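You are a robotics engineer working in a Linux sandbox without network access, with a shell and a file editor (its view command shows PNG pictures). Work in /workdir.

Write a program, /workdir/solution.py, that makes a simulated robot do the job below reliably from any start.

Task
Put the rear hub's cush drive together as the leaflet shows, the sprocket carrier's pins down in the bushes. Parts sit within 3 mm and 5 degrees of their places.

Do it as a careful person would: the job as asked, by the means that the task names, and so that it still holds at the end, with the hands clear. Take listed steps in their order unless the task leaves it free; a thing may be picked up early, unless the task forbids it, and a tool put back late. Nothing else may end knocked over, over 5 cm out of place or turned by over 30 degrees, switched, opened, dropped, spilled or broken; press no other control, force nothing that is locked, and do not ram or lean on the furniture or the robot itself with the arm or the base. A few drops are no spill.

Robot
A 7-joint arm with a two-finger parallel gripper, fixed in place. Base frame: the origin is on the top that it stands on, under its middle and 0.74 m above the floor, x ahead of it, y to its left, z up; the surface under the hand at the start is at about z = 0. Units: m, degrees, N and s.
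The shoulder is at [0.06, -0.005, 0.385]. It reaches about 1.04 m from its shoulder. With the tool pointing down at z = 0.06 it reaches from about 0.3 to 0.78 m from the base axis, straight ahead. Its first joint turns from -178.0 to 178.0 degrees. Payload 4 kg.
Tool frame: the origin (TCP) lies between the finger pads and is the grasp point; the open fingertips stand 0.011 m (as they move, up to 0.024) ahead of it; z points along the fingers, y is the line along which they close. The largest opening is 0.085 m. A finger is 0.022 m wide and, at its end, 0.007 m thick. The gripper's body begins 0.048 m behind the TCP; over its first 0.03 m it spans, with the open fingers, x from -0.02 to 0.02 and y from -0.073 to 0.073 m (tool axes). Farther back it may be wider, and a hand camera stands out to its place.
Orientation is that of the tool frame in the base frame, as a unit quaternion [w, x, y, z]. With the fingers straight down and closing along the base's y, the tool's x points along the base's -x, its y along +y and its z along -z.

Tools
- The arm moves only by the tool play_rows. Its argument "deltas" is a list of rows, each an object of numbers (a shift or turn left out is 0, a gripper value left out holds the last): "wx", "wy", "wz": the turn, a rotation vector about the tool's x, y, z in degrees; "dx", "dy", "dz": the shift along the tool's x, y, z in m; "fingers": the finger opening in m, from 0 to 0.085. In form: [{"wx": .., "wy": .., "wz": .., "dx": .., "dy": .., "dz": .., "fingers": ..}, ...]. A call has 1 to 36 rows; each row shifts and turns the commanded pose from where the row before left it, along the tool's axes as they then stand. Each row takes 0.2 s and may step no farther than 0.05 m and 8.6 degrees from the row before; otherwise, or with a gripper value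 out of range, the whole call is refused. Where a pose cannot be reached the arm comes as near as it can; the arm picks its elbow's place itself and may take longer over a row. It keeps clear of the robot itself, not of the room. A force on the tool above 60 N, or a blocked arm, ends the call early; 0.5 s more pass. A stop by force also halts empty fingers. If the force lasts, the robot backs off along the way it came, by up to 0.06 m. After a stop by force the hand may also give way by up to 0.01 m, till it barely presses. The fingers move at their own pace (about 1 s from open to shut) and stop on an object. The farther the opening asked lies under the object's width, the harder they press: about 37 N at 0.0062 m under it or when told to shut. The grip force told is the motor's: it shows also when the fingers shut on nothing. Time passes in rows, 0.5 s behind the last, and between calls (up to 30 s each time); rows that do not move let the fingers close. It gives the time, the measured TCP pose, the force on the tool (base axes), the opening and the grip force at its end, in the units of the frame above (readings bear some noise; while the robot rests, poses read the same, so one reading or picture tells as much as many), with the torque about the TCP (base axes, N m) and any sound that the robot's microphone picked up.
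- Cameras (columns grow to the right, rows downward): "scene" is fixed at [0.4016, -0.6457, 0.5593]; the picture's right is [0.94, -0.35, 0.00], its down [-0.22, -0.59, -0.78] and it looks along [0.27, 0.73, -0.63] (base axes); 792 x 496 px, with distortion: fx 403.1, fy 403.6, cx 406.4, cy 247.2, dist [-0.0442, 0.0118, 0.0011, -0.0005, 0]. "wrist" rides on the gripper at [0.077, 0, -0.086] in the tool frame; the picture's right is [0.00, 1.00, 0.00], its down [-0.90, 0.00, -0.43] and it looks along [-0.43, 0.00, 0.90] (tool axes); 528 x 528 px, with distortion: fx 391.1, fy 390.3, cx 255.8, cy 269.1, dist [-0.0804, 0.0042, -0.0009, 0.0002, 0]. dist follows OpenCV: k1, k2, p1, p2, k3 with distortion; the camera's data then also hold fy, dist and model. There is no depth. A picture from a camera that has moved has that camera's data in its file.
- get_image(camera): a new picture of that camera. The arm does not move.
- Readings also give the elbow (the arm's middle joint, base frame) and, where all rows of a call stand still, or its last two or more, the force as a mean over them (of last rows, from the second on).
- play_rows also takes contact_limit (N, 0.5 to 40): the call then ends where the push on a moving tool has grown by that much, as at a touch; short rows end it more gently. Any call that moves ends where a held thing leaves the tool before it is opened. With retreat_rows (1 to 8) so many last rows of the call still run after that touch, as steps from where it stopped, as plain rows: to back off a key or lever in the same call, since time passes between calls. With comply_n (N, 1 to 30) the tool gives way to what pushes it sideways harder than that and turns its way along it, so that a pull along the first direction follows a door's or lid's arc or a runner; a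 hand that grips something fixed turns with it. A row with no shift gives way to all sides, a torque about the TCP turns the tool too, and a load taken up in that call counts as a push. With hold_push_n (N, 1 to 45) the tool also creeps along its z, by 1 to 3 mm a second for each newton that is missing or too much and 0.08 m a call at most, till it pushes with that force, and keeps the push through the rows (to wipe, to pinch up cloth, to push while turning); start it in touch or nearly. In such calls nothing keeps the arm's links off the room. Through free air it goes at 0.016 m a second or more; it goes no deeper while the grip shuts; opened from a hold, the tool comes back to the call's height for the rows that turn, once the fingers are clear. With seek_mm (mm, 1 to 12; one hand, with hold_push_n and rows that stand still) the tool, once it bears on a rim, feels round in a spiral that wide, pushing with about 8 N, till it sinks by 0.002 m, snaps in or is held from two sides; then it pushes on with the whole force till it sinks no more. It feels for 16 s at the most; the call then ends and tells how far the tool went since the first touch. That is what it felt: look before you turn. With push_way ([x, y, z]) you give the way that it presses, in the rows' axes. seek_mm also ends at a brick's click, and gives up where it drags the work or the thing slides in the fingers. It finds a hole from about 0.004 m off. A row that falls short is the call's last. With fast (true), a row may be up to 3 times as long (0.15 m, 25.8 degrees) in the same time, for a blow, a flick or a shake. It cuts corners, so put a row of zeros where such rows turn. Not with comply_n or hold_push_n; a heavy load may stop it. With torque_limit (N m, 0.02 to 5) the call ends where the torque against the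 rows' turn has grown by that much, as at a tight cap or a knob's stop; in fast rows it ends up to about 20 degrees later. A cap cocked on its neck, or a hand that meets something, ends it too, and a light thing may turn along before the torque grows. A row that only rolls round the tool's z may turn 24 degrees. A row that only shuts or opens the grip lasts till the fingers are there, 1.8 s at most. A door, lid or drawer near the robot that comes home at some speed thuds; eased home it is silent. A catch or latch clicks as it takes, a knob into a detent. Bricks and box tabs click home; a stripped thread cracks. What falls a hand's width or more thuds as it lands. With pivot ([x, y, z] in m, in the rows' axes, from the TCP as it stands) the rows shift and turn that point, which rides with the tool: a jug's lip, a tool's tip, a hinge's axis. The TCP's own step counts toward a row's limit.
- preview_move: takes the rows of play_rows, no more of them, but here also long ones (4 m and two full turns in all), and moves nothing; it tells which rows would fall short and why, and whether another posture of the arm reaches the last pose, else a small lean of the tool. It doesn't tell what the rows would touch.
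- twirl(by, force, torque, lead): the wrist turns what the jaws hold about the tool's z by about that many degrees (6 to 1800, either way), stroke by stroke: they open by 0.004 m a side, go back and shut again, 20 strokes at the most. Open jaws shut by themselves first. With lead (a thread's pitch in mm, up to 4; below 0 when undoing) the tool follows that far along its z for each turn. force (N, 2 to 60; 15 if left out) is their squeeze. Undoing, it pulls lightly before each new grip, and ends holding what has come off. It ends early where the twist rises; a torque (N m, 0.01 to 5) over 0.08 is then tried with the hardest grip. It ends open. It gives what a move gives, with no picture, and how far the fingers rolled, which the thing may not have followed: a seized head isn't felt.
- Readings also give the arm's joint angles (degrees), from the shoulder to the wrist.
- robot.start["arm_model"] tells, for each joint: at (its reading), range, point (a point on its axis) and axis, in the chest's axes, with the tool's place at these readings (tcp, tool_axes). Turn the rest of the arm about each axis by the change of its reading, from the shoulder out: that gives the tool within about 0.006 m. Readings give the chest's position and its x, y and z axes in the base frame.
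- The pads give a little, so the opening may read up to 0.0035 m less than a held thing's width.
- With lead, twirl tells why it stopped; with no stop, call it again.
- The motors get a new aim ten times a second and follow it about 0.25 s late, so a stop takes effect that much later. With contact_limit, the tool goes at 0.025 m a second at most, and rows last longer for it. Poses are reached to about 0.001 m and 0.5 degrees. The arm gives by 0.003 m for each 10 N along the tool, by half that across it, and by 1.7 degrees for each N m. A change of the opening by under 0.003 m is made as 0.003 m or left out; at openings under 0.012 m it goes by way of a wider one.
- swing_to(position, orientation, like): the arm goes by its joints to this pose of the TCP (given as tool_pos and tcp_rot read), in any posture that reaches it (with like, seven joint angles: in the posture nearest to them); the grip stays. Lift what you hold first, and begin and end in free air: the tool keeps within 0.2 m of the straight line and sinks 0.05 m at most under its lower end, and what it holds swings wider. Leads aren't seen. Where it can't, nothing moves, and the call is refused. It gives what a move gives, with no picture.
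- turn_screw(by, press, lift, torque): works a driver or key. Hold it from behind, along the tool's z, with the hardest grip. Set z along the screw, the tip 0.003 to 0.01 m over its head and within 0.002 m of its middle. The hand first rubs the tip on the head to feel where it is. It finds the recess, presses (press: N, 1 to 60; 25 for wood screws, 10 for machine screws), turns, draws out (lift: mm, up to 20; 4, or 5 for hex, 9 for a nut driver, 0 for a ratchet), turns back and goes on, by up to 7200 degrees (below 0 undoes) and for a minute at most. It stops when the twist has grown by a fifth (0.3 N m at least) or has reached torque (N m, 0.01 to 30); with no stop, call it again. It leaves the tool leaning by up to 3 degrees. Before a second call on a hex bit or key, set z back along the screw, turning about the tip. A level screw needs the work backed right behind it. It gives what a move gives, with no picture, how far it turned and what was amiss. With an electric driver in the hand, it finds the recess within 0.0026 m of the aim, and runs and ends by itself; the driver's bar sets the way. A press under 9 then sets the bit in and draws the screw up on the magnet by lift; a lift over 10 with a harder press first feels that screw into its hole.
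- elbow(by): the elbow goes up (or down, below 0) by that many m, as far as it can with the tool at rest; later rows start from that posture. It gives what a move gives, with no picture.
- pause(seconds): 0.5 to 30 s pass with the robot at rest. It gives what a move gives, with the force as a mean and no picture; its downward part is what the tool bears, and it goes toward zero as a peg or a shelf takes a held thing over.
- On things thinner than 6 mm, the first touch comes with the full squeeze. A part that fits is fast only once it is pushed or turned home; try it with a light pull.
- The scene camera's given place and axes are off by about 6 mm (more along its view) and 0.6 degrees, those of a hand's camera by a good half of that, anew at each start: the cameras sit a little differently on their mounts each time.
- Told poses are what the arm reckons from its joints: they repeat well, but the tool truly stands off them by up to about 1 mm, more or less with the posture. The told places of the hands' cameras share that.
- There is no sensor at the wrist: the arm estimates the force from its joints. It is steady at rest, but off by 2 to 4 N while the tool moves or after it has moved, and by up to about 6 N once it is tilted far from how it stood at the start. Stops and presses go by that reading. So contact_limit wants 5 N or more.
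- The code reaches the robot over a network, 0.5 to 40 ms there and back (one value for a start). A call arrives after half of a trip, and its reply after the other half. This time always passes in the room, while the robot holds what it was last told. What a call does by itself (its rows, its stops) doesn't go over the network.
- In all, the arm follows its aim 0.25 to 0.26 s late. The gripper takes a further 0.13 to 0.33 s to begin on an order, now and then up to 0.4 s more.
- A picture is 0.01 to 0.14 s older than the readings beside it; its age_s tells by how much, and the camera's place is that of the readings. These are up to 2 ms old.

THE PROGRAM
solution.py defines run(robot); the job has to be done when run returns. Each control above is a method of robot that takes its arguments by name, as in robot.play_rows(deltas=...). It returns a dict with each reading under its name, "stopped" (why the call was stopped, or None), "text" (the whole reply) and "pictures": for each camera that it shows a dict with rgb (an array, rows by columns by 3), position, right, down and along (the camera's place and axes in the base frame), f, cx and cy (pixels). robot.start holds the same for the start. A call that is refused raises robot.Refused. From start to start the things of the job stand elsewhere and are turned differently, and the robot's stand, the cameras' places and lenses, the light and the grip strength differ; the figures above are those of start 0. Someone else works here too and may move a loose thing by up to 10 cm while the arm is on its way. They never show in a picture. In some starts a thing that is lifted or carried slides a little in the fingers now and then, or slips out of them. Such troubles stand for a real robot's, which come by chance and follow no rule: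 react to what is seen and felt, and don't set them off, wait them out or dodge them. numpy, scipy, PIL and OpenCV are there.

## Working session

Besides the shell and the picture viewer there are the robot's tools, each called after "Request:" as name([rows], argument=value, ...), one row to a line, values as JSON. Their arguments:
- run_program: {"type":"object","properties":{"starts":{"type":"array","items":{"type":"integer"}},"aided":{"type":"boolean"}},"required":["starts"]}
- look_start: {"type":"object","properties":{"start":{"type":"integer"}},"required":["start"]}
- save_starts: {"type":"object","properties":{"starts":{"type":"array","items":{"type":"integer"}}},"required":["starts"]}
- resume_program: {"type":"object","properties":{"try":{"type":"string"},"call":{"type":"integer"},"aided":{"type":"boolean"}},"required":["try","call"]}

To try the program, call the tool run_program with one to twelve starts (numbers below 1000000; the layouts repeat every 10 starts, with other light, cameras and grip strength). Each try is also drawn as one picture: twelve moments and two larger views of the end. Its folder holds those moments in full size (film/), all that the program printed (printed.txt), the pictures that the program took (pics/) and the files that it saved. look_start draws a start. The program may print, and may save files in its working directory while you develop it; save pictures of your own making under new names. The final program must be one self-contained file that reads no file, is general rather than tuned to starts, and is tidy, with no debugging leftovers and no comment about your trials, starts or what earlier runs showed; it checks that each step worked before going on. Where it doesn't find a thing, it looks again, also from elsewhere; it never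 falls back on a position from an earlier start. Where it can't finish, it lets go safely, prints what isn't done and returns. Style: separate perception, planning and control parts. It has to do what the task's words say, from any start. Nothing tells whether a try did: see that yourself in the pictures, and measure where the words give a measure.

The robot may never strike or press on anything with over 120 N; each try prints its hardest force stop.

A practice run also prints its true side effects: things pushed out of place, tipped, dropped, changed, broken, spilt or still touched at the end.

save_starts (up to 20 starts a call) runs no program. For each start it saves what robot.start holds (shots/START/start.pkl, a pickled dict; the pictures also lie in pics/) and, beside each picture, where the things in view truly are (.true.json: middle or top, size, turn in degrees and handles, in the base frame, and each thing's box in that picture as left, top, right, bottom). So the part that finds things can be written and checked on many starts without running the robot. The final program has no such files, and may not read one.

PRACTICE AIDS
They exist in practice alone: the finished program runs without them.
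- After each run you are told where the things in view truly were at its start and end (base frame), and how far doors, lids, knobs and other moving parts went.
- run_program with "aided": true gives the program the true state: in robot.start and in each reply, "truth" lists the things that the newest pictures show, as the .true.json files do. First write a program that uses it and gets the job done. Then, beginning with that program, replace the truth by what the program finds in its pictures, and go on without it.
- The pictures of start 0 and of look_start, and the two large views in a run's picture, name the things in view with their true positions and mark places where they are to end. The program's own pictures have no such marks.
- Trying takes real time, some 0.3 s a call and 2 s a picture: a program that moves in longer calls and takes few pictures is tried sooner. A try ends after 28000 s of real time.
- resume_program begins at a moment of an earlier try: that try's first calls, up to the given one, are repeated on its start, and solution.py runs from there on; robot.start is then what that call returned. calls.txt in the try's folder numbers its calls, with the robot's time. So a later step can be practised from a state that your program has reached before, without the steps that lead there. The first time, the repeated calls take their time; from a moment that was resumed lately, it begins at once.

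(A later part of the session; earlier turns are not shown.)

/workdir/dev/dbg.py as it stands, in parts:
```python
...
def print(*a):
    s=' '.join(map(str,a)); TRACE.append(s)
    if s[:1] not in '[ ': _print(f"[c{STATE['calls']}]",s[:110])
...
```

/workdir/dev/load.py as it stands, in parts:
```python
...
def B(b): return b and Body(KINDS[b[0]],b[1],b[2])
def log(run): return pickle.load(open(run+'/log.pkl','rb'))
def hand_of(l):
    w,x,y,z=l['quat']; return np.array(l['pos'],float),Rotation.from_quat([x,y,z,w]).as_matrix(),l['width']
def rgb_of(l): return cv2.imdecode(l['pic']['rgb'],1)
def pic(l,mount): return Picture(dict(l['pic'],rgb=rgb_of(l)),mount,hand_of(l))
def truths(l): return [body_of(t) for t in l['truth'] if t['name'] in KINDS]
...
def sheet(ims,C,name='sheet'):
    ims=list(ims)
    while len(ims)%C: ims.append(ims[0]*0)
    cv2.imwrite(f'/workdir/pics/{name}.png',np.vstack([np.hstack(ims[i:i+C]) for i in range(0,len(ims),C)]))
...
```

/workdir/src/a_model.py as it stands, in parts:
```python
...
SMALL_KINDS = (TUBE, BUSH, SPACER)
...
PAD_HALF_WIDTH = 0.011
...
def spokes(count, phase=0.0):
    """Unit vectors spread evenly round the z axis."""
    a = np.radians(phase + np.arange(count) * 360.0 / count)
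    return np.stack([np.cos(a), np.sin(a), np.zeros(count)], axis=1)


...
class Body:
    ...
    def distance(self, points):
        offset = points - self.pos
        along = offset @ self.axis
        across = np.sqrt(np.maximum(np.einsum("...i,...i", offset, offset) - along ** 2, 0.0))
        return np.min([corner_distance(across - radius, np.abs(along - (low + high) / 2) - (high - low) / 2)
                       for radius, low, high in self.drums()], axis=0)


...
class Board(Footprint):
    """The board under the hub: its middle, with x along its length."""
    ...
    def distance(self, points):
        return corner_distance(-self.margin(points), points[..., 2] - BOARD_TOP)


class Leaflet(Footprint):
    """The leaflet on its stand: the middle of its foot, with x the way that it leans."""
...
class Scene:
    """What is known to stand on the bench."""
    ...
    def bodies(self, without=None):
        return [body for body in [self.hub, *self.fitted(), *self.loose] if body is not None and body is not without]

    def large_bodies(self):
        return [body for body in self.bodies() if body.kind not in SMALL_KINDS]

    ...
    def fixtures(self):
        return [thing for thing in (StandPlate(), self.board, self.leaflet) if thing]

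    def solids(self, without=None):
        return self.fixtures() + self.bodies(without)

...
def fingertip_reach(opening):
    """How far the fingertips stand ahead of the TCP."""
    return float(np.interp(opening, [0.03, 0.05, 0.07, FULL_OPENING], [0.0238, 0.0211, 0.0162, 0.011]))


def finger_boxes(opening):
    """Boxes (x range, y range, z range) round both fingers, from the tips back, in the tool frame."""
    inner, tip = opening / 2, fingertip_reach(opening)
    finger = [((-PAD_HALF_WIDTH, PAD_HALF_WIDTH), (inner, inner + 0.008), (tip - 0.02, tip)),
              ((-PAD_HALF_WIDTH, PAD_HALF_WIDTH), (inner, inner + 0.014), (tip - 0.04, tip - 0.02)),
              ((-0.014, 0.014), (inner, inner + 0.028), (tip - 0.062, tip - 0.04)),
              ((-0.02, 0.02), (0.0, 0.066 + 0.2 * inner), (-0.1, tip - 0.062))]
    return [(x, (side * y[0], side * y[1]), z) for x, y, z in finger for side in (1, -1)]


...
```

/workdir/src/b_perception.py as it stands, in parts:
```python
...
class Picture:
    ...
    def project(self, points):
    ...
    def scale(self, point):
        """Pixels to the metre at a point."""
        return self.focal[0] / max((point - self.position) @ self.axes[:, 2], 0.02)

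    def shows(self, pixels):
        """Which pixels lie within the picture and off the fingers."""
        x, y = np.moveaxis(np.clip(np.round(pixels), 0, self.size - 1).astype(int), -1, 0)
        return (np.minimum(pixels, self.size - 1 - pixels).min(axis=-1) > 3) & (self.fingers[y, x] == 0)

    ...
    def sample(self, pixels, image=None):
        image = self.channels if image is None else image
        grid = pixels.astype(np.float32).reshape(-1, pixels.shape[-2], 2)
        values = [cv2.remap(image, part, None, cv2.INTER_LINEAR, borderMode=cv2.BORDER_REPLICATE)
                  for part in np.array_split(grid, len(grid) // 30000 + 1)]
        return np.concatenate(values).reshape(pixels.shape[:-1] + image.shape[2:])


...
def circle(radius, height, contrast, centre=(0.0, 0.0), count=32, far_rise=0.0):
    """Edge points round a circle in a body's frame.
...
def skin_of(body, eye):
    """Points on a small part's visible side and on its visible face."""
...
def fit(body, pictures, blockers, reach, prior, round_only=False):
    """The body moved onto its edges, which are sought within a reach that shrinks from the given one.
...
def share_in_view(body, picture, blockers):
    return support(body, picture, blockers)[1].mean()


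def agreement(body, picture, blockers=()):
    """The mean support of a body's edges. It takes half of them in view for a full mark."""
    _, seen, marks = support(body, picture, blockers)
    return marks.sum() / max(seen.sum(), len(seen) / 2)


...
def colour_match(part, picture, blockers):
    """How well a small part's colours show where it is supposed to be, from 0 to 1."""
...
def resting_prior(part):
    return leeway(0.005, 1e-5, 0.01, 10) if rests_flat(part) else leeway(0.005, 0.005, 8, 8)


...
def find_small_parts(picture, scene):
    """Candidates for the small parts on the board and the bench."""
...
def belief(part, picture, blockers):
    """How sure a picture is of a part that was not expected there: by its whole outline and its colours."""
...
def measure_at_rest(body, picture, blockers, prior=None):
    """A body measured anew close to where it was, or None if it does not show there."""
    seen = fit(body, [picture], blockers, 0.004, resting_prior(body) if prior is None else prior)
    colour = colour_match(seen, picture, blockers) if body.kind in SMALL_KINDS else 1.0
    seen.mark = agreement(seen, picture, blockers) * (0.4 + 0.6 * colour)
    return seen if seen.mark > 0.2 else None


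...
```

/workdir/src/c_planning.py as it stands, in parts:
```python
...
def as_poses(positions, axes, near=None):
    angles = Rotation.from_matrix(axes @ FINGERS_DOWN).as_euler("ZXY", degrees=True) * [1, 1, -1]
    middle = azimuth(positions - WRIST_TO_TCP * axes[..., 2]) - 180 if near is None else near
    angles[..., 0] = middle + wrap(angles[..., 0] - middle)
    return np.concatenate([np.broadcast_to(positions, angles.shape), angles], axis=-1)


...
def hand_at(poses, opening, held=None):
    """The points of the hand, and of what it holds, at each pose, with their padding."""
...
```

Request:
run_program(starts=[416,410,417,415], aided=true)

```text
start 416: the program ran to its end; ended at 856 s after 463 calls; force stops 0; side effects: none; picture: runs/015_start416/film.png
truly, at the start (base frame, m): brass distance tube middle [0.379, 0.323, 0.031], turned -134.0 degrees; cush bush middle [0.165, 0.521, 0.027], turned -126.0 degrees; cush bush middle [0.124, 0.654, 0.015], turned 89.0 degrees; cush bush middle [0.228, 0.642, 0.027], turned -9.0 degrees; cush bush middle [0.325, 0.607, 0.027], turned 107.0 degrees; cush bush middle [0.316, 0.522, 0.027], turned 106.0 degrees; sprocket carrier middle [0.29, 0.18, 0.037], turned -90.0 degrees; black axle spacer middle [0.416, 0.389, 0.03], turned 141.0 degrees; rear wheel hub middle [0.255, 0.38, 0.028], turned -90.0 degrees; rear hub board middle [0.29, 0.38, 0.006], turned -90.0 degrees; cush drive leaflet middle [0.564, 0.389, 0.133], turned -89.0 degrees
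truly, at the end (base frame, m): brass distance tube middle [0.255, 0.38, 0.043], turned -127.0 degrees; sprocket carrier middle [0.255, 0.38, 0.061], turned -90.0 degrees; black axle spacer middle [0.255, 0.38, 0.08], turned 142.0 degrees; rear wheel hub middle [0.255, 0.38, 0.028], turned -90.0 degrees; rear hub board middle [0.29, 0.38, 0.006], turned -90.0 degrees; cush drive leaflet middle [0.564, 0.389, 0.133], turned -89.0 degrees
[c34] DROP 0 brass distance tube [-58.0, -16.0, 13.0] from hub [-58.0, -16.0, 60.0]
[c39] Looking again: injected drop.
[c101] DROP 1 cush bush [-15.0, -15.0, 4.0] from hub [32.0, -15.0, 48.0]
[c106] Looking again: injected drop.
[c148] DROP 2 cush bush [17.0, -20.0, 7.0] from hub [31.0, 26.0, 50.0]
[c153] Looking again: injected drop.
[c194] DROP 3 cush bush [64.0, -31.0, 16.0] from hub [25.0, -4.0, 58.0]
[c199] Looking again: injected drop.
[c303] DROP 5 cush bush [4.0, -4.0, 14.0] from hub [19.0, -49.0, 57.0]
[c308] Looking again: injected drop.
[c365] DROP 6 sprocket carrier [-45.0, 53.0, 18.0] from hub [-45.0, 53.0, 81.0]
[c370] Looking again: injected drop.
[c411] DROP 7 black axle spacer [28.0, -5.0, 8.0] from hub [28.0, -5.0, 96.0]
[c416] Looking again: injected drop.
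[c463] The cush drive is together.
[c463] real 989 cpu 204 pictures 108

start 410: the program ran to its end; ended at 837 s after 455 calls; force stops 0; side effects: none; picture: runs/015_start410/film.png
truly, at the start (base frame, m): brass distance tube middle [0.349, 0.428, 0.031], turned -15.0 degrees; cush bush middle [0.292, 0.606, 0.027], turned -107.0 degrees; cush bush middle [0.12, 0.656, 0.027], turned 82.0 degrees; cush bush middle [0.238, 0.651, 0.027], turned 81.0 degrees; cush bush middle [0.148, 0.516, 0.027], turned 43.0 degrees; cush bush middle [0.354, 0.597, 0.027], turned -16.0 degrees; sprocket carrier middle [0.287, 0.148, 0.037], turned -171.0 degrees; black axle spacer middle [0.336, 0.476, 0.03], turned -90.0 degrees; rear wheel hub middle [0.205, 0.38, 0.028], turned -90.0 degrees; rear hub board middle [0.24, 0.38, 0.006], turned -90.0 degrees
truly, at the end (base frame, m): brass distance tube middle [0.205, 0.38, 0.043], turned -8.0 degrees; sprocket carrier middle [0.205, 0.381, 0.061], turned -162.0 degrees; black axle spacer middle [0.205, 0.381, 0.08], turned -97.0 degrees; rear wheel hub middle [0.205, 0.38, 0.028], turned -90.0 degrees; rear hub board middle [0.24, 0.38, 0.006], turned -90.0 degrees; cush drive leaflet middle [0.513, 0.372, 0.133], turned -91.0 degrees
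[c42] DROP 0 brass distance tube [-11.0, 39.0, 19.0] from hub [-11.0, 39.0, 66.0]
[c47] Looking again: injected drop.
[c88] DROP 1 cush bush [4.0, 11.0, 2.0] from hub [51.0, 11.0, 45.0]
[c93] Looking again: injected drop.
[c134] DROP 2 cush bush [-18.0, -2.0, 11.0] from hub [-3.0, 43.0, 54.0]
[c139] Looking again: injected drop.
[c187] Looking again: the cush bush is not as it was seen.
[c201] DROP 3 cush bush [-14.0, -37.0, 16.0] from hub [-52.0, -10.0, 59.0]
[c206] Looking again: injected drop.
[c282] DROP 5 cush bush [2.0, -1.0, 3.0] from hub [16.0, -46.0, 44.0]
[c287] Looking again: injected drop.
[c311] Looking again: the arm stopped short (out of reach).
[c357] DROP 6 sprocket carrier [-33.0, 25.0, 22.0] from hub [-33.0, 25.0, 85.0]
[c362] Looking again: injected drop.
[c403] DROP 7 black axle spacer [-57.0, -27.0, 18.0] from hub [-57.0, -27.0, 106.0]
[c408] Looking again: injected drop.
[c426] Looking again: the black axle spacer is not as it was seen.
[c455] The cush drive is together.
[c455] real 994 cpu 221 pictures 112

start 417: the program ran to its end; ended at 1129 s after 587 calls; force stops 0; side effects: none; picture: runs/015_start417/film.png
truly, at the start (base frame, m): brass distance tube middle [0.311, 0.344, 0.031], turned 32.0 degrees; cush bush middle [0.189, 0.709, 0.027], turned 78.0 degrees; cush bush middle [0.088, 0.695, 0.027], turned 150.0 degrees; cush bush middle [0.158, 0.602, 0.027], turned -178.0 degrees; cush bush middle [0.254, 0.809, 0.015], turned -3.0 degrees; cush bush middle [0.265, 0.69, 0.027], turned -90.0 degrees; sprocket carrier middle [0.19, 0.28, 0.037], turned -90.0 degrees; black axle spacer middle [0.316, 0.452, 0.03], turned -80.0 degrees; cush drive leaflet middle [0.459, 0.507, 0.133], turned -91.0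 degrees
truly, at the end (base frame, m): brass distance tube middle [0.155, 0.48, 0.043], turned 29.0 degrees; cush bush middle [0.17, 0.435, 0.039], turned 127.0 degrees; sprocket carrier middle [0.155, 0.48, 0.061], turned -90.0 degrees; black axle spacer middle [0.155, 0.48, 0.08], turned -158.0 degrees; rear wheel hub middle [0.155, 0.48, 0.028], turned -90.0 degrees; rear hub board middle [0.19, 0.48, 0.006], turned -90.0 degrees; cush drive leaflet middle [0.459, 0.507, 0.133], turned -91.0 degrees
[c45] DROP 0 brass distance tube [18.0, 19.0, 23.0] from hub [18.0, 19.0, 69.0]
[c50] Looking again: injected drop.
[c91] DROP 1 cush bush [4.0, -30.0, 19.0] from hub [52.0, -29.0, 62.0]
[c96] Looking again: injected drop.
[c149] Looking again: the cush bush is not between the fingers.
[c164] DROP 3 cush bush [19.0, -37.0, 24.0] from hub [-20.0, -9.0, 67.0]
[c169] Looking again: injected drop.
[c241] DROP 5 cush bush [-9.0, -7.0, 21.0] from hub [5.0, -52.0, 63.0]
[c246] Looking again: injected drop.
[c266] Looking again: the hand met something on its way to the cush bush.
[c284] Looking again: the hand met something on its way to the cush bush.
[c304] Looking again: the hand met something on its way to the cush bush.
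[c322] Looking again: the hand met something on its way to the cush bush.
[c421] Looking again: the cush bush is not as it was seen.
[c452] DROP 6 sprocket carrier [1.0, 6.0, 6.0] from hub [0.0, 6.0, 70.0]
[c457] Looking again: injected drop.
[c508] DROP 7 black axle spacer [-70.0, -2.0, 25.0] from hub [-70.0, -2.0, 112.0]
[c513] Looking again: injected drop.
[c534] Looking again: the black axle spacer is not between the fingers.
[c587] The cush drive is together.
[c587] real 1339 cpu 316 pictures 149

start 415: the program ran to its end; ended at 959 s after 518 calls; force stops 0; side effects: none; picture: runs/015_start415/film.png
truly, at the start (base frame, m): brass distance tube middle [0.371, 0.343, 0.031], turned -37.0 degrees; cush bush middle [0.242, 0.575, 0.027], turned 162.0 degrees; cush bush middle [0.145, 0.566, 0.027], turned 149.0 degrees; cush bush middle [0.235, 0.702, 0.027], turned 93.0 degrees; cush bush middle [0.306, 0.759, 0.015], turned -177.0 degrees; cush bush middle [0.292, 0.647, 0.027], turned 66.0 degrees; sprocket carrier middle [0.24, 0.23, 0.037], turned -90.0 degrees; black axle spacer middle [0.38, 0.617, 0.03], turned -45.0 degrees; rear wheel hub middle [0.205, 0.43, 0.028], turned -90.0 degrees; rear hub board middle [0.24, 0.43, 0.006], turned -90.0 degrees
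truly, at the end (base frame, m): brass distance tube middle [0.205, 0.43, 0.043], turned -36.0 degrees; sprocket carrier middle [0.205, 0.431, 0.061], turned -90.0 degrees; black axle spacer middle [0.205, 0.431, 0.08], turned -51.0 degrees; rear wheel hub middle [0.205, 0.43, 0.028], turned -90.0 degrees; rear hub board middle [0.24, 0.43, 0.006], turned -90.0 degrees; cush drive leaflet middle [0.517, 0.43, 0.133], turned -90.0 degrees
[c33] Looking again: the brass distance tube is not between the fingers.
[c48] DROP 0 brass distance tube [-10.0, -31.0, 22.0] from hub [-10.0, -31.0, 68.0]
[c53] Looking again: injected drop.
[c94] DROP 1 cush bush [11.0, 57.0, 18.0] from hub [59.0, 56.0, 60.0]
[c99] Looking again: injected drop.
[c140] DROP 2 cush bush [2.0, -14.0, 19.0] from hub [16.0, 31.0, 61.0]
[c145] Looking again: injected drop.
[c186] DROP 3 cush bush [7.0, 4.0, 19.0] from hub [-31.0, 33.0, 62.0]
[c191] Looking again: injected drop.
[c293] DROP 4 cush bush [20.0, -19.0, 12.0] from hub [-19.0, -47.0, 55.0]
[c298] Looking again: injected drop.
[c363] DROP 5 cush bush [-10.0, 5.0, 22.0] from hub [4.0, -39.0, 64.0]
[c368] Looking again: injected drop.
[c427] DROP 6 sprocket carrier [9.0, -2.0, 3.0] from hub [9.0, -2.0, 66.0]
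[c432] Looking again: injected drop.
[c482] DROP 7 black axle spacer [-11.0, 41.0, 18.0] from hub [-10.0, 41.0, 106.0]
[c487] Looking again: injected drop.
[c518] The cush drive is together.
[c518] real 1130 cpu 256 pictures 127
```

```bash
cd /workdir && cp -r src backup/src_015; for s in 416 410 417 415; do echo == $s; grep "landed\|fallen\|Looking again: [^i]\|straighten\|swing_to\|pick .* \(shift\|stand\)" runs/015_start$s/trace.txt | sed 's/^ *//; s/\.0\b//g' | cut -c1-150; done
```

```text
== 416
landed [([198, 365, 63], 0)]
fallen 3 ['tube[200, 364, 63]t0.4m0.54', 'bush[259.1, 383.7, 44.4]t79.6m0.24'] [] 13.8
landed [([288, 365, 59], 0)]
fallen 3 ['bush[290.4, 364, 58.9]t0.6m0.69'] [0] 12.3
landed [([288, 406, 59], 0)]
fallen 3 ['bush[289.9, 405.8, 58.9]t0.5m0.67'] [0, 1] 12.3
landed [([424, 352, 27], 90)]
fallen 3 [] [0, 1, 2] 12.1
[436s c229] pick bush[428.1, 350.3, 27]t90 shift
[463s c244] pick bush[364, 503.7, 27]t89.9 stand
[518s c276] pick bush[125.7, 653.9, 15]t90 stand
landed [([266, 337, 53], 52)]
fallen 3 ['bush[269.4, 336.8, 52.7]t52.1m0.62'] [0, 1, 2, 3, 4] 12.4
[595s c322] pick bush[269.4, 336.8, 52.7]t52.1 stand
landed [([200, 430, 55], 23)]
fallen 3 ['carrier[202.1, 429.6, 54.6]t23.1m0.46'] [0, 1, 2, 3, 4, 5] 8.7
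landed [([299, 372, 82], 71)]
fallen 3 ['spacer[301.5, 371.4, 82.8]t69.5m0.43'] [0, 1, 2, 3, 4, 5, 6] 8.9
[788s c430] pick spacer[301.5, 371.4, 82.8]t69.5 stand
== 410
landed [([194, 419, 63], 0)]
fallen 3 ['tube[193, 420.8, 62.5]t0.6m0.50'] [] 13.7
landed [([256, 392, 59], 0)]
fallen 3 ['bush[256, 392.4, 58.8]t0.3m0.64'] [0] 12.5
landed [([189, 432, 52], 59)]
fallen 3 ['bush[188.3, 432.9, 52]t59.6m0.38'] [0, 1] 12.4
[284s c153] pick bush[188.3, 432.9, 52]t59.6 stand
Looking again: the cush bush is not as it was seen.
landed [([151, 379, 52], 60)]
fallen 3 ['bush[150.1, 379, 51.7]t60.1m0.42'] [0, 1, 2] 11.5
[401s c220] pick bush[150.1, 379, 51.7]t60.1 stand
landed [([216, 334, 53], 47)]
fallen 3 ['bush[216.3, 334.7, 52.8]t47.4m0.57'] [0, 1, 2, 3, 4] 11.9
[546s c301] pick bush[216.3, 334.7, 52.8]t47.4 stand
Looking again: the arm stopped short (out of reach).
fallen 3 [] [0, 1, 2, 3, 4] 12
landed [([177, 401, 69], 0)]
fallen 3 ['carrier[177.1, 402.1, 70.1]t0.3m0.54'] [0, 1, 2, 3, 4, 5] 8.4
landed [([147, 354, 86], 0)]
fallen 3 ['spacer[147.2, 355.1, 86.1]t0.8m0.57'] [0, 1, 2, 3, 4, 5, 6] 8.5
Looking again: the black axle spacer is not as it was seen.
fallen 3 ['spacer[147.3, 355.2, 86.4]t0.4m0.58'] [0, 1, 2, 3, 4, 5, 6] 8.2
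== 417
landed [([173, 500, 63], 0)]
fallen 3 ['tube[172.4, 501.7, 62.9]t0.3m0.49'] [] 13.9
landed [([207, 451, 59], 0), ([254, 809, 15], 90)]
fallen 3 ['bush[206.8, 452.2, 59]t0.4m0.65'] [0] 12.4
Looking again: the cush bush is not between the fingers.
landed [([114, 454, 53], 25)]
fallen 3 ['bush[113.4, 454.5, 52.7]t25.7m0.68'] [0, 1, 2] 11.9
[402s c215] pick bush[253.7, 811, 15]t90 stand
landed [([173, 437, 52], 137)]
fallen 3 ['bush[173, 438.2, 52.2]t43.3m0.63'] [0, 1, 2, 3, 4] 11.9
[474s c260] pick bush[173, 438.2, 52.2]t43.3 stand
Looking again: the hand met something on its way to the cush bush.
fallen 3 ['bush[173, 438.2, 52.2]t43.3m0.63'] [0, 1, 2, 3, 4] 12.1
[519s c278] pick bush[173, 438.2, 52.2]t43.3 stand
Looking again: the hand met something on its way to the cush bush.
fallen 3 ['bush[173, 438.1, 52.2]t43.2m0.60'] [0, 1, 2, 3, 4] 12.4
[565s c297] pick bush[173, 438.1, 52.2]t43.2 stand
Looking again: the hand met something on its way to the cush bush.
fallen 3 ['bush[173, 438.2, 52.2]t43.2m0.63'] [0, 1, 2, 3, 4] 12.1
[612s c316] pick bush[173, 438.2, 52.2]t43.2 stand
Looking again: the hand met something on its way to the cush bush.
fallen 3 ['bush[173, 438.2, 52.2]t43.1m0.60'] [0, 1, 2, 3, 4] 12.3
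[791s c403] pick bush[172.9, 439.1, 51.1]t44.6 shift
[822s c418] pick bush[258.9, 586.2, 33.2]t42 stand
Looking again: the cush bush is not as it was seen.
landed [([157, 487, 79], 0)]
fallen 3 ['carrier[156.8, 488.2, 79.6]t0.1m0.53'] [0, 1, 2, 3, 4, 5] 8.2
fallen 3 ['carrier[156, 488.6, 80]t0.1m0.51'] [0, 1, 2, 3, 4, 5] 7.9
landed [([-59, 484, 16], 90)]
fallen 3 [] [0, 1, 2, 3, 4, 5, 6] 8.1
[998s c527] pick spacer[-60.4, 485.4, 15.5]t90 stand
Looking again: the black axle spacer is not between the fingers.
[1032s c538] pick spacer[-59.8, 485.1, 15.5]t90 shift
[1061s c554] pick spacer[259.8, 366.5, 27.6]t89.8 stand
== 415
Looking again: the brass distance tube is not between the fingers.
landed [([194, 399, 63], 0)]
fallen 3 ['bush[307.9, 719.4, 25.6]t16.2m0.23', 'tube[192.9, 398.8, 63.3]t0.5m0.50'] [] 14.2
landed [([293, 512, 27], 180), ([306, 759, 15], 90)]
fallen 3 ['bush[307.9, 719.4, 25.6]t16.2m0.23'] [0] 13.1
landed [([221, 461, 59], 0), ([306, 759, 15], 90)]
fallen 3 ['bush[307.9, 719.4, 25.6]t16.2m0.23', 'bush[220.4, 462, 58.8]t0.2m0.67'] [0, 1] 12.7
landed [([306, 759, 15], 90), ([165, 457, 54], 63)]
fallen 3 ['bush[163.5, 457.3, 52.9]t63.6m0.50'] [0, 1, 2] 11.9
fallen 3 ['bush[163.3, 459.5, 54.6]t62.5m0.44', 'spacer[239.7, 233.7, 76.9]t11.4m0.20'] [0, 1, 2] 11.5
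[473s c251] pick bush[163.5, 456.9, 53.9]t63.9 stand
landed [([215, 326, 27], 180)]
fallen 3 ['carrier[237.1, 231.4, 38.5]t1.7m0.24'] [0, 1, 2, 3] 12.4
[614s c329] pick bush[305.7, 759.7, 15]t90 stand
[647s c345]  straighten_arm
swing_to tcp [0.1654, 0.407, 0.3601] F [-0.4, 1.1, -0.1] w 0.04 E 0.7851 J [74, 18, -3, 94, 1, 68, -1] 
landed [([223, 384, 53], 131)]
fallen 3 ['bush[222.2, 383.9, 52.2]t48.5m0.51'] [0, 1, 2, 3, 4] 12.2
[714s c382] pick bush[222.2, 383.9, 52.2]t48.5 stand
landed [([214, 428, 79], 0)]
fallen 3 ['carrier[212.9, 429.1, 79.6]t0.1m0.51'] [0, 1, 2, 3, 4, 5] 8.2
fallen 3 ['carrier[213.9, 428.4, 80]t0.3m0.55'] [0, 1, 2, 3, 4, 5] 7.9
landed [([191, 471, 85], 30)]
fallen 3 ['spacer[190.3, 470.9, 85.5]t29.1m0.45'] [0, 1, 2, 3, 4, 5, 6] 8.1
```

```bash
cd /workdir && f(){ sed -n "/ $2\]/,/ $3\]/p" runs/015_start$1/trace.txt | sed 's/^ *//; s/stopped in row/STOP/' | cut -c1-175 | grep -v "^observe [0-9]* \[[0-9, ]*\] \[.*\] $" | uniq; }; f 417 c260 c266; f 417 c278 c284;  f 417 c297 c304; f 417 c316 c322; f 417 c403 c421; echo; f 410 c301 c311; echo; f 410 c408 c430| tail -8; echo;  f 415 c191 c251 | grep -v FALSE; echo; f 417 c527 c538
```

```text
[474s c260] pick bush[173.0, 438.2, 52.2]t43.3 stand
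observe 3 [0, 1, 2, 3, 4] [] FALSE ['bush[172.1, 438.1, 51.5]t43.6']
play_rows tcp [0.1697, 0.4372, 0.0782] F [0.5, -0.6, -0.6] w 0.0465 E 0.6739 J [87, 46, 9, 111, 2, 18, -63] STOP 14: the force on the tool changed by as much 
Looking again: the hand met something on its way to the cush bush.
[504s c266] recover
[519s c278] pick bush[173.0, 438.2, 52.2]t43.3 stand
observe 3 [0, 1, 2, 3, 4] [] FALSE ['bush[172.4, 437.9, 53.3]t43.9']
play_rows tcp [0.1729, 0.439, 0.0783] F [1.7, 0.1, 0.2] w 0.0465 E 0.6111 J [48, 58, -41, 100, 45, 43, 90] STOP 14: the force on the tool changed by as much 
Looking again: the hand met something on its way to the cush bush.
[548s c284] recover
[565s c297] pick bush[173.0, 438.1, 52.2]t43.2 stand
elbow tcp [0.1425, 0.4887, 0.1671] F [-0.2, 0.0, -1.5] w 0.0851 E 0.6979 J [91, 42, 17, 95, -15, 45, -97] 
observe 3 [0, 1, 2, 3, 4] [] FALSE ['bush[172.1, 438.1, 51.1]t43.6']
play_rows tcp [0.1694, 0.4357, 0.0773] F [0.4, 0.1, 0.5] w 0.0465 E 0.673 J [86, 47, 8, 111, 4, 19, -64] STOP 14: the force on the tool changed by as much 
Looking again: the hand met something on its way to the cush bush.
[598s c304] recover
[612s c316] pick bush[173.0, 438.2, 52.2]t43.2 stand
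observe 3 [0, 1, 2, 3, 4] [] FALSE ['bush[172.2, 438.0, 53.4]t44.0']
play_rows tcp [0.1726, 0.4387, 0.0782] F [0.5, 0.3, -0.8] w 0.0465 E 0.6101 J [47, 58, -41, 101, 46, 43, 90] STOP 14: the force on the tool changed by as much 
Looking again: the hand met something on its way to the cush bush.
[641s c322] recover
[791s c403] pick bush[172.9, 439.1, 51.1]t44.6 shift
observe 3 [0, 1, 2, 3, 4] [] FALSE ['bush[172.0, 437.7, 52.1]t42.0']
play_rows tcp [0.1821, 0.4412, 0.0759] F [2.8, -0.9, 3.8] w 0.0465 E 0.5711 J [46, 64, -31, 83, 11, 58, -51] 
[811s c411] set_down
play_rows tcp [0.266, 0.583, 0.053] F [2.7, 0.5, 0.5] w 0.03 E 0.5199 J [48, 72, -24, 61, -2, 55, -76] STOP 6: the force on the tool changed by as much a
[822s c418] pick bush[258.9, 586.2, 33.2]t42.0 stand
Looking again: the cush bush is not as it was seen.
[829s c421] recover

[546s c301] pick bush[216.3, 334.7, 52.8]t47.4 stand
elbow tcp [0.1932, 0.3885, 0.1675] F [0.3, -1.0, -0.5] w 0.0853 E 0.7299 J [86, 34, 22, 112, -21, 37, -81] 
observe 3 [0, 1, 2, 3, 4] [] FALSE ['bush[216.2, 334.8, 53.9]t47.6']
play_rows tcp [0.215, 0.3335, 0.0762] F [-0.7, -0.1, 1.6] w 0.046 E 0.691 J [78, 43, 10, 130, 1, 1, -45] STOP 14: the force on the tool changed by as much 
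play_rows tcp [0.2165, 0.3336, 0.0759] F [-1.0, -1.6, 0.8] w 0.046 E 0.6919 J [70, 43, 4, 125, 2, 10, -42] STOP 2: the force on the tool changed by as much a
Looking again: the arm stopped short (out of reach).
[582s c311] recover

fallen 3 ['spacer[147.3, 355.2, 86.4]t0.4m0.58'] [0, 1, 2, 3, 4, 5, 6] 8.2
[802s c438] pick spacer[147.3, 355.2, 86.4]t0.4 fit
play_rows tcp [0.1465, 0.3554, 0.1113] F [-2.0, -1.5, 0.1] w 0.0473 E 0.7088 J [93, 39, 22, 123, -36, 24, -66] 
[825s c446] insert 7
play_rows tcp [0.2039, 0.3812, 0.1101] F [-2.3, -0.6, -0.9] w 0.0309 E 0.6911 J [88, 43, 27, 115, -36, 31, -66] 
[834s c453] confirm {6, 7}
[834s c454] withdraw
The cush drive is together.

[352s c191] recover
[358s c196]  inspect hub[203.9, 430.0, 28.0]t0.0
fallen 3 ['bush[163.5, 457.3, 52.9]t63.6m0.50'] [0, 1, 2] 11.9
[372s c205]  inspect carrier[238.5, 231.8, 38.0]t1.6
fallen 3 ['bush[163.3, 459.5, 54.6]t62.5m0.44', 'spacer[239.7, 233.7, 76.9]t11.4m0.20'] [0, 1, 2] 11.5
elbow tcp [0.4141, 0.6481, 0.1803] F [0.9, -0.2, 0.0] w 0.0848 E 0.5509 J [84, 66, 20, 51, 25, 56, -89] 
[473s c251] pick bush[163.5, 456.9, 53.9]t63.9 stand

[998s c527] pick spacer[-60.4, 485.4, 15.5]t90.0 stand
play_rows tcp [-0.0667, 0.4836, 0.033] F [0.2, 2.2, 0.7] w 0.0472 E 0.5383 J [106, 69, -28, 84, 64, 67, 22] 
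Looking again: the black axle spacer is not between the fingers.
[1028s c534] recover
[1032s c538] pick spacer[-59.8, 485.1, 15.5]t90.0 shift
```

```bash
cd /workdir && cat > /tmp/t25.py <<'E'
exec(open('/workdir/dev/load.py').read())
ims=[]
for r,lo,hi in (('410',301,311),('417',260,266),('417',527,534)):
    L=log('/workdir/runs/015_start'+r); m=L[-1]['mount']
    for l in L:
        if lo<=l['call']<=hi and l['tag']=='pick':
            p=pic(l,m); im=np.ascontiguousarray(rgb_of(l)[...,::-1]); ims.append(im); print(r,l['call'],as_poses(*hand_of(l)[:2]))
            s=Scene(); s.hub=B(l['hub']); s.board=Board(*l['board']); s.filled=l['filled']
            pts,pad=hand_at(as_poses(*hand_of(l)[:2])[None],l['width'])
            print('   room',[round(float(b.distance(pts).min()*1e3),1) for b in s.bodies()], 'lowest',pts[...,2].min().round(4))
sheet(ims,3)
E
python3 /tmp/t25.py
```

```text
410 305 [   0.206    0.33     0.132 -152.488    0.038   -9.322]
   room [64.4, 49.6, 67.9, 76.1, 69.6, 54.6] lowest 0.1084
410 308 [   0.215    0.334    0.076 -152.957   -0.031   -9.682]
   room [9.0, 3.1, 25.7, 43.9, 41.7, 12.9] lowest 0.053
417 263 [   0.162    0.434    0.134 -159.438    0.089   -8.844]
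   room [66.7, 50.0, 65.2, 74.6, 70.3, 58.2] lowest 0.1107
417 530 [-0.1    0.478  0.085 10.608 -0.063 32.059]
   room [155.7, 217.9, 263.2, 239.6, 184.3, 176.2, 229.3, 151.6] lowest 0.0606
417 533 [-0.067  0.484  0.033  9.517 -0.106 32.024]
   room [113.6, 184.7, 229.6, 205.3, 150.5, 142.7, 196.5, 123.2] lowest 0.0089
```

View /workdir/pics/sheet.png

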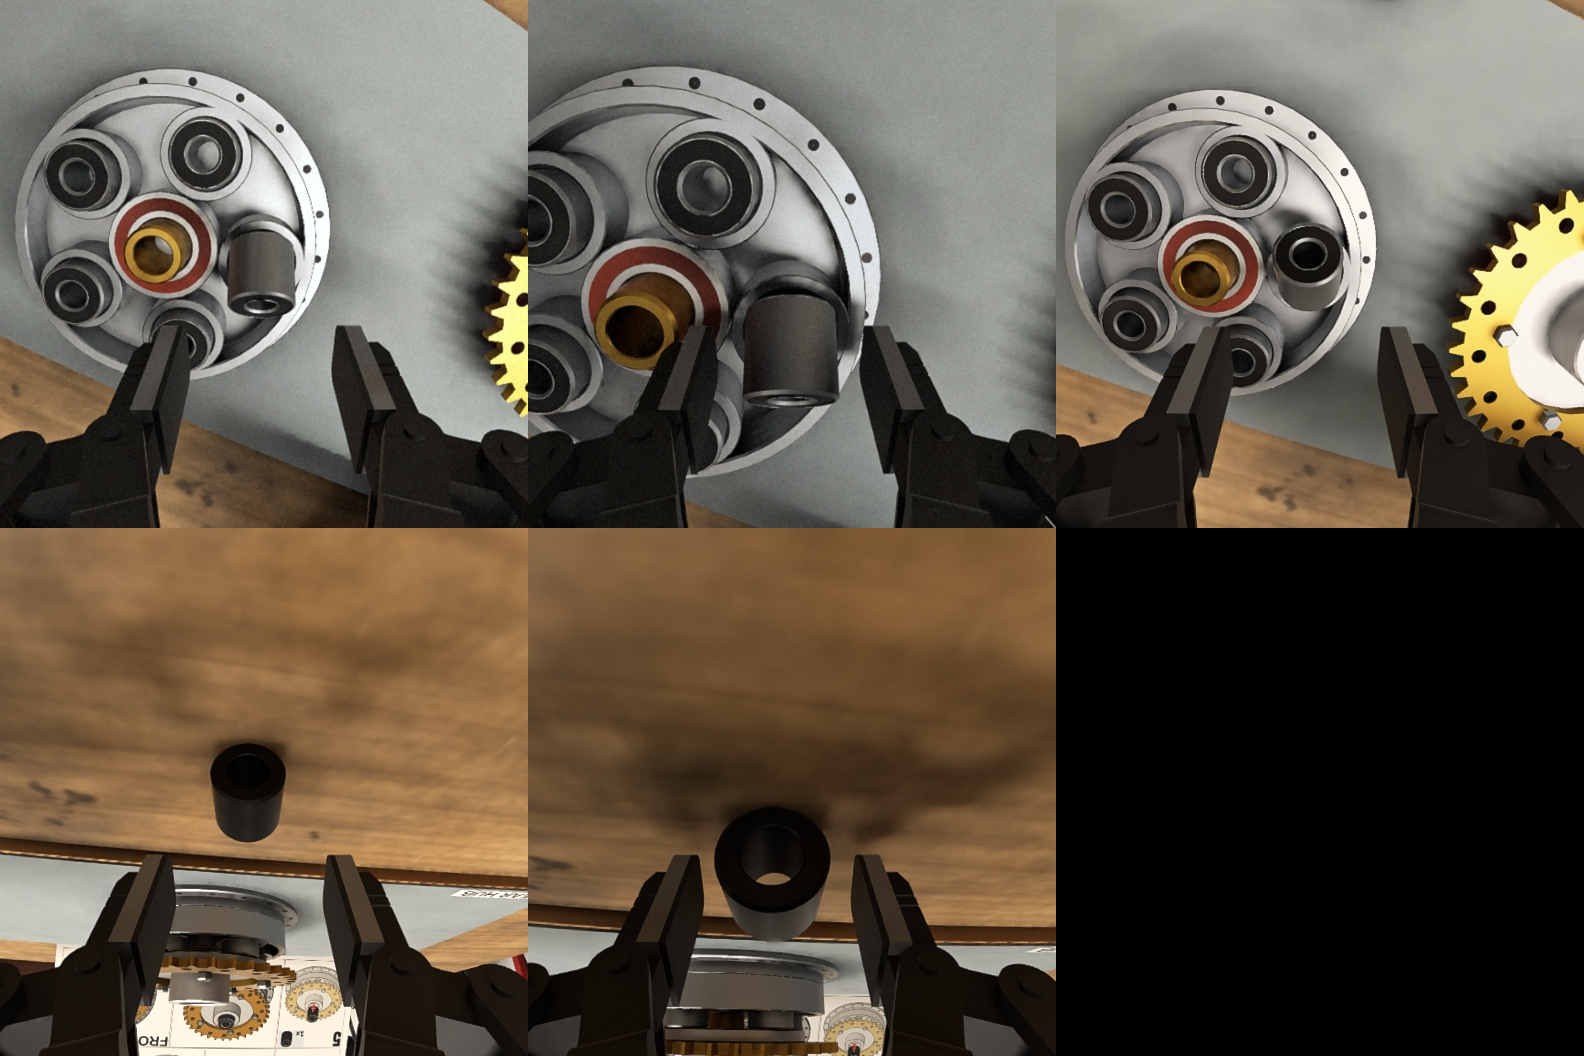

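```bash
cd /workdir && cat > /tmp/t26.py <<'E'
exec(open('/workdir/dev/load.py').read())
L=log('/workdir/runs/015_start410'); m=L[-1]['mount']
l=[l for l in L if l['call']==305][0]; p=pic(l,m); im=np.ascontiguousarray(rgb_of(l)[...,::-1]); k=5
im=(255*(im/255.)**.45).astype(np.uint8)
im=cv2.resize(im,None,fx=k,fy=k,interpolation=cv2.INTER_CUBIC); pos,ax,w=p.hand; tip=fingertip_reach(w)
for x,col in ((.011,(0,255,0)),(.0075,(0,0,255))):
  for t in (0.007,0.014):
    for d in (0,.005,.01,.015,.02,.03):
        u=p.project(pos+ax@[x,w/2+t,tip-d]); cv2.circle(im,tuple(((u+.5)*k).astype(int)),3,col,-1)
cv2.imwrite('/workdir/pics/sheet.png',im[310*k:460*k,320*k:480*k])
L=log('/workdir/runs/015_start417'); m=L[-1]['mount']; l=[l for l in L if l['call']==533][0]; p=pic(l,m)
s=Scene(); s.hub=B(l['hub']); s.board=Board(*l['board']); s.filled=l['filled']; b=B(l['loose'][0])
g=fit(b,[p],s.solids(),.004,resting_prior(b)); print(b.pos,g.pos,agreement(g,p,s.solids()),colour_match(g,p,s.solids()),truths(l)[0].pos)
for pts in skin_of(g,p.position): print(np.median(p.sample(p.project(pts)),axis=0))
ring = p.project(g.pos) + 0.035 * p.scale(g.pos) * spokes(24)[:, :2]; print(p.sample(ring[p.shows(ring)])[:,0])
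E
python3 /tmp/t26.py
```

```text
[-0.059  0.485  0.015] [-0.058  0.485  0.016] 0.4007325941225861 0.0 [0.155 0.48  0.043]
[4.251 0.077 0.098]
[3.087 0.109 0.08 ]
[4.831 4.485 4.516 4.534 4.519 5.351 4.586 4.109 4.105 3.929 4.036 4.151 4.185 4.104 4.162 4.131 4.657]
```

View /workdir/pics/sheet.png

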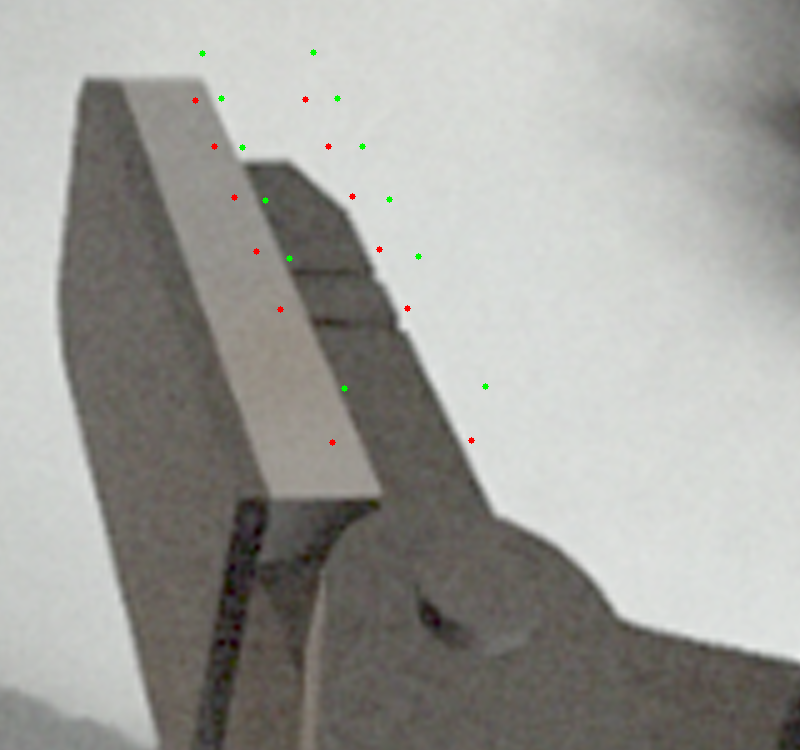

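```bash
cd /workdir && python3 - <<'E'
s=open('src/a_model.py').read()
a='''    finger = [((-PAD_HALF_WIDTH, PAD_HALF_WIDTH), (inner, inner + 0.008), (tip - 0.02, tip)),
              ((-PAD_HALF_WIDTH, PAD_HALF_WIDTH), (inner, inner + 0.014), (tip - 0.04, tip - 0.02)),
'''
b='''    finger = [((-PAD_HALF_WIDTH, PAD_HALF_WIDTH), (inner, inner + 0.0075), (tip - 0.04, tip)),
              ((-0.008, 0.008), (inner + 0.0075, inner + 0.0135), (tip - 0.04, tip - 0.006)),
'''
assert a in s; open('src/a_model.py','w').write(s.replace(a,b))
E
grep -n "index < 2" src/c_planning.py
cat > /tmp/t27.py <<'E'
exec(open('/workdir/dev/load.py').read())
def sc(l):
    s=Scene(); s.hub=B(l['hub']); s.board=Board(*l['board']); s.leaflet=l['leaflet'] and Leaflet(*l['leaflet']); s.filled=set(l['filled']); s.loose=[B(b) for b in l['loose']]; return s
res=[]
for r in sorted(x[:-8] for x in glob.glob('/workdir/runs/01[3-9]_*/log.pkl')):
    L=log(r); m=L[-1]['mount']
    for i,l in enumerate(L):
        if l['tag']!='pick' or not l['loose']: continue
        s=sc(l); p=pic(l,m); b=min(s.loose,key=lambda b:np.linalg.norm(b.pos-p.hand[0])); d=np.linalg.norm(b.pos-p.hand[0])
        if d>.1: continue
        T=[t for t in truths(l) if t.kind is b.kind]; e=min([np.linalg.norm(t.pos-b.pos) for t in T]+[1]); blk=s.solids(without=b)
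        g=fit(b,[p],blk,.004,resting_prior(b)); a=agreement(g,p,blk); c=colour_match(g,p,blk) if b.kind in SMALL_KINDS else 1
        res.append((a*(.4+.6*c),r[-12:],i,'near' if d<.045 else 'standoff',b.kind.name[:6],f"t{b.tilt:.0f} z{b.pos[2]*1e3:.0f} err {e*1e3:.0f} agr {a:.2f} col {c:.2f} view {share_in_view(b,p,blk):.2f}"))
print(len(res))
for x in sorted(res)[:40]: print(f"{x[0]:.2f}",*x[1:])
E
python3 /tmp/t27.py
```

```text
94:        spacing, pad = (0.006, 0.0) if index < 2 else (0.01, 0.001) if index < 6 else (0.022, 0.006)
465
0.00 013_start301 15 near cush b t0 z27 err 85 agr 0.00 col 0.00 view 1.00
0.00 013_start309 14 standoff cush b t0 z27 err 67 agr 0.00 col 0.00 view 1.00
0.00 015_start410 46 standoff cush b t0 z27 err 97 agr 0.00 col 0.00 view 1.00
0.00 015_start417 38 near cush b t0 z27 err 79 agr 0.00 col 0.00 view 1.00
0.01 015_start415 9 near brass  t0 z31 err 58 agr 0.02 col 0.03 view 1.00
0.02 014_start406 50 near cush b t67 z48 err 25 agr 0.04 col 0.00 view 0.69
0.02 014_start406 49 standoff cush b t67 z48 err 25 agr 0.04 col 0.00 view 0.71
0.04 014_start407 17 standoff brass  t0 z31 err 17 agr 0.04 col 1.00 view 1.00
0.06 015_start417 109 standoff cush b t42 z33 err 14 agr 0.14 col 0.00 view 1.00
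0.13 014_start406 52 standoff cush b t18 z44 err 14 agr 0.13 col 1.00 view 0.81
0.16 015_start417 137 near black  t90 z15 err 1 agr 0.40 col 0.00 view 1.00
0.17 015_start410 103 standoff black  t1 z86 err 1 agr 0.43 col 0.00 view 1.00
0.19 013_start309 47 near black  t90 z16 err 1 agr 0.49 col 0.00 view 0.72
0.20 015_start416 102 near black  t71 z82 err 2 agr 0.50 col 0.00 view 1.00
0.22 013_start309 53 near black  t90 z28 err 1 agr 0.56 col 0.00 view 1.00
0.22 015_start410 108 standoff black  t0 z86 err 1 agr 0.56 col 0.00 view 1.00
0.23 015_start417 143 near black  t90 z28 err 2 agr 0.58 col 0.00 view 1.00
0.26 014_start400 13 near brass  t84 z49 err 6 agr 0.26 col 1.00 view 0.76
0.31 015_start416 67 near cush b t90 z15 err 6 agr 0.31 col 1.00 view 1.00
0.32 015_start416 60 near cush b t90 z27 err 7 agr 0.32 col 1.00 view 1.00
0.33 013_start304 40 near cush b t90 z15 err 1 agr 0.33 col 1.00 view 1.00
0.33 014_start406 38 standoff cush b t80 z61 err 25 agr 0.33 col 1.00 view 0.69
0.33 013_start301 10 standoff brass  t0 z31 err 0 agr 0.47 col 0.52 view 1.00
0.35 014_start400 12 standoff brass  t83 z49 err 7 agr 0.35 col 1.00 view 0.90
0.36 014_start406 12 near brass  t90 z25 err 1 agr 0.36 col 1.00 view 1.00
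0.38 015_start415 116 standoff black  t0 z30 err 2 agr 0.58 col 0.42 view 1.00
0.39 013_start301 40 near cush b t90 z15 err 1 agr 0.39 col 1.00 view 1.00
0.40 013_start305 41 near cush b t90 z15 err 1 agr 0.40 col 1.00 view 1.00
0.40 015_start416 76 standoff cush b t52 z53 err 3 agr 0.40 col 1.00 view 1.00
0.40 013_start307 32 near cush b t90 z15 err 1 agr 0.40 col 1.00 view 1.00
0.41 014_start400 39 standoff brass  t90 z25 err 2 agr 0.41 col 1.00 view 1.00
0.41 014_start400 55 standoff brass  t90 z25 err 1 agr 0.41 col 1.00 view 1.00
0.41 014_start400 52 standoff brass  t90 z25 err 2 agr 0.41 col 1.00 view 1.00
0.41 014_start400 42 standoff brass  t90 z25 err 2 agr 0.41 col 1.00 view 1.00
0.41 014_start400 76 standoff brass  t90 z25 err 2 agr 0.41 col 1.00 view 1.00
0.41 014_start400 61 standoff brass  t90 z25 err 2 agr 0.41 col 1.00 view 1.00
0.41 014_start407 15 near brass  t38 z50 err 2 agr 0.41 col 1.00 view 0.85
0.42 014_start400 58 standoff brass  t90 z25 err 3 agr 0.42 col 1.00 view 1.00
0.42 013_start303 12 near brass  t90 z25 err 1 agr 0.42 col 1.00 view 1.00
0.42 014_start400 33 standoff brass  t89 z25 err 2 agr 0.42 col 1.00 view 1.00
```

```bash
cd /workdir && sed -i 's/agreement(seen, picture, blockers) \* (0.4 + 0.6 \* colour)/agreement(seen, picture, blockers) * (0.6 + 0.4 * colour)/' src/b_perception.py && sed -i 's/(0.006, 0.0) if index < 2 else (0.01, 0.001) if index < 6/(0.007, 0.0) if index < 4 else (0.01, 0.001) if index < 6/' src/c_planning.py && sed -n "/ c191\]/,/ c251\]/p" runs/015_start415/trace.txt | cut -c1-150 | uniq -c; cat > /tmp/t28.py <<'E'
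exec(open('/workdir/dev/load.py').read())
def sc(l):
    s=Scene(); s.hub=B(l['hub']); s.board=Board(*l['board']); s.leaflet=l['leaflet'] and Leaflet(*l['leaflet']); s.filled=set(l['filled']); s.loose=[B(b) for b in l['loose']]; return s
ims=[]
for r,xy in (('015_start415',[.306,.759]),('013_start303',[.308,.753])):
    L=log('/workdir/runs/'+r); m=L[-1]['mount']; print(L[-1]['board'])
    for i,l in enumerate(L):
        if not l['board']: continue
        T=[t for t in truths(l) if np.linalg.norm(t.pos[:2]-xy)<.004]
        if not T: continue
        p=pic(l,m); s=sc(l); t=T[0]; blk=s.fixtures()+s.large_bodies()
        if np.linalg.norm(t.pos-p.position)>.5 or share_in_view(t,p,blk)<.6: continue
        g=fit(t,[p],s.large_bodies(),.003,resting_prior(t))
        C=[c for c in find_small_parts(p,s) if np.linalg.norm(p.project(c.pos)-p.project(t.pos))<25]; C=sorted([(belief(c,p,blk),c) for c in C],key=lambda x:-x[0])
        print(r[-3:],i,l['tag'],f"d {np.linalg.norm(t.pos-p.position):.2f} view {share_in_view(g,p,blk):.2f} agr {agreement(g,p,blk):.2f} col {colour_match(g,p,blk):.2f} bel {belief(g,p,blk):.2f}",[(round(float(a),2),c.kind.name[:4],(c.pos*1e3).round().tolist(),round(c.tilt)) for a,c in C[:1]])
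        u=p.project(t.pos); h=int(.04*p.scale(t.pos)); im=cv2.resize(cv2.getRectSubPix(np.ascontiguousarray(rgb_of(l)[...,::-1]),(2*h,2*h),tuple(u)),(200,200),interpolation=cv2.INTER_CUBIC); cv2.putText(im,f"{r[-3:]} {i}",(2,12),0,.45,(0,255,0)); ims.append(im)
sheet(ims,8)
E
python3 /tmp/t28.py
```

```text
      1 [352s c191] recover
      1       observe 3 [0, 1, 2] ['cush '] 
      1 [358s c196]  inspect hub[203.9, 430.0, 28.0]t0.0
      3       observe 3 [0, 1, 2] ['cush '] 
      1       fallen 3 ['bush[163.5, 457.3, 52.9]t63.6m0.50'] [0, 1, 2] 11.9
      1 [372s c205]  inspect carrier[238.5, 231.8, 38.0]t1.6
      3       observe 4 [0, 1, 2] ['cush '] FALSE ['bush[163.3, 459.5, 54.6]t62.5']
      1       fallen 3 ['bush[163.3, 459.5, 54.6]t62.5m0.44', 'spacer[239.7, 233.7, 76.9]t11.4m0.20'] [0, 1, 2] 11.5
      1       observe 4 [0, 1, 2] ['cush '] FALSE ['bush[163.3, 459.5, 54.6]t62.5']
      1       observe 4 [0, 1, 2] ['cush '] FALSE ['bush[164.1, 457.5, 52.4]t56.1']
      4       observe 4 [0, 1, 2] ['cush '] FALSE ['bush[163.1, 458.1, 52.5]t54.5']
      1       observe 4 [0, 1, 2] ['cush '] FALSE ['bush[164.6, 458.0, 53.5]t63.6']
      4       observe 4 [0, 1, 2] ['cush '] FALSE ['bush[163.5, 456.9, 53.9]t63.9']
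      1        elbow tcp [0.4141, 0.6481, 0.1803] F [0.9, -0.2, 0.0] w 0.0848 E 0.5509 J [84, 66, 20, 51, 25, 56, -89] 
      1       observe 5 [0, 1, 2] [] FALSE ['bush[163.5, 456.9, 53.9]t63.9']
      1 [473s c251] pick bush[163.5, 456.9, 53.9]t63.9 stand
(array([0.239, 0.429]), np.float64(89.7))
415 56 recover d 0.42 view 1.00 agr 0.39 col 1.00 bel 0.39 [(0.0, 'cush', [304.0, 763.0, 15.0], 90)]
415 63 recover d 0.28 view 1.00 agr 0.56 col 1.00 bel 0.56 [(0.09, 'cush', [309.0, 760.0, 15.0], 90)]
415 65 recover d 0.29 view 1.00 agr 0.45 col 1.00 bel 0.45 [(0.45, 'cush', [305.0, 758.0, 15.0], 90)]
415 73 pick d 0.20 view 1.00 agr 0.41 col 1.00 bel 0.34 [(0.0, 'cush', [306.0, 761.0, 15.0], 90)]
415 74 pick d 0.14 view 0.86 agr 0.42 col 1.00 bel 0.42 [(0.42, 'cush', [306.0, 759.0, 15.0], 90)]
415 84 pick d 0.19 view 1.00 agr 0.56 col 1.00 bel 0.56 [(0.56, 'cush', [305.0, 760.0, 15.0], 90)]
415 85 pick d 0.13 view 1.00 agr 0.47 col 1.00 bel 0.47 [(0.47, 'cush', [305.0, 760.0, 15.0], 90)]
(array([0.29 , 0.428]), np.float64(90.15))
303 13 set_down d 0.24 view 1.00 agr 0.62 col 1.00 bel 0.62 [(0.62, 'cush', [309.0, 754.0, 15.0], 90)]
303 27 pick d 0.21 view 1.00 agr 0.48 col 1.00 bel 0.48 [(0.0, 'cush', [311.0, 752.0, 15.0], 90)]
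303 28 pick d 0.16 view 0.98 agr 0.44 col 1.00 bel 0.44 [(0.12, 'cush', [311.0, 755.0, 15.0], 90)]
303 32 pick d 0.42 view 0.99 agr 0.47 col 1.00 bel 0.47 [(0.48, 'cush', [302.0, 749.0, 15.0], 90)]
303 35 pick d 0.27 view 0.73 agr 0.57 col 1.00 bel 0.22 [(0.0, 'cush', [303.0, 748.0, 15.0], 90)]
303 40 pick d 0.18 view 1.00 agr 0.53 col 1.00 bel 0.53 [(0.53, 'cush', [309.0, 752.0, 15.0], 90)]
303 41 pick d 0.13 view 1.00 agr 0.48 col 1.00 bel 0.48 [(0.48, 'cush', [309.0, 752.0, 15.0], 90)]
```

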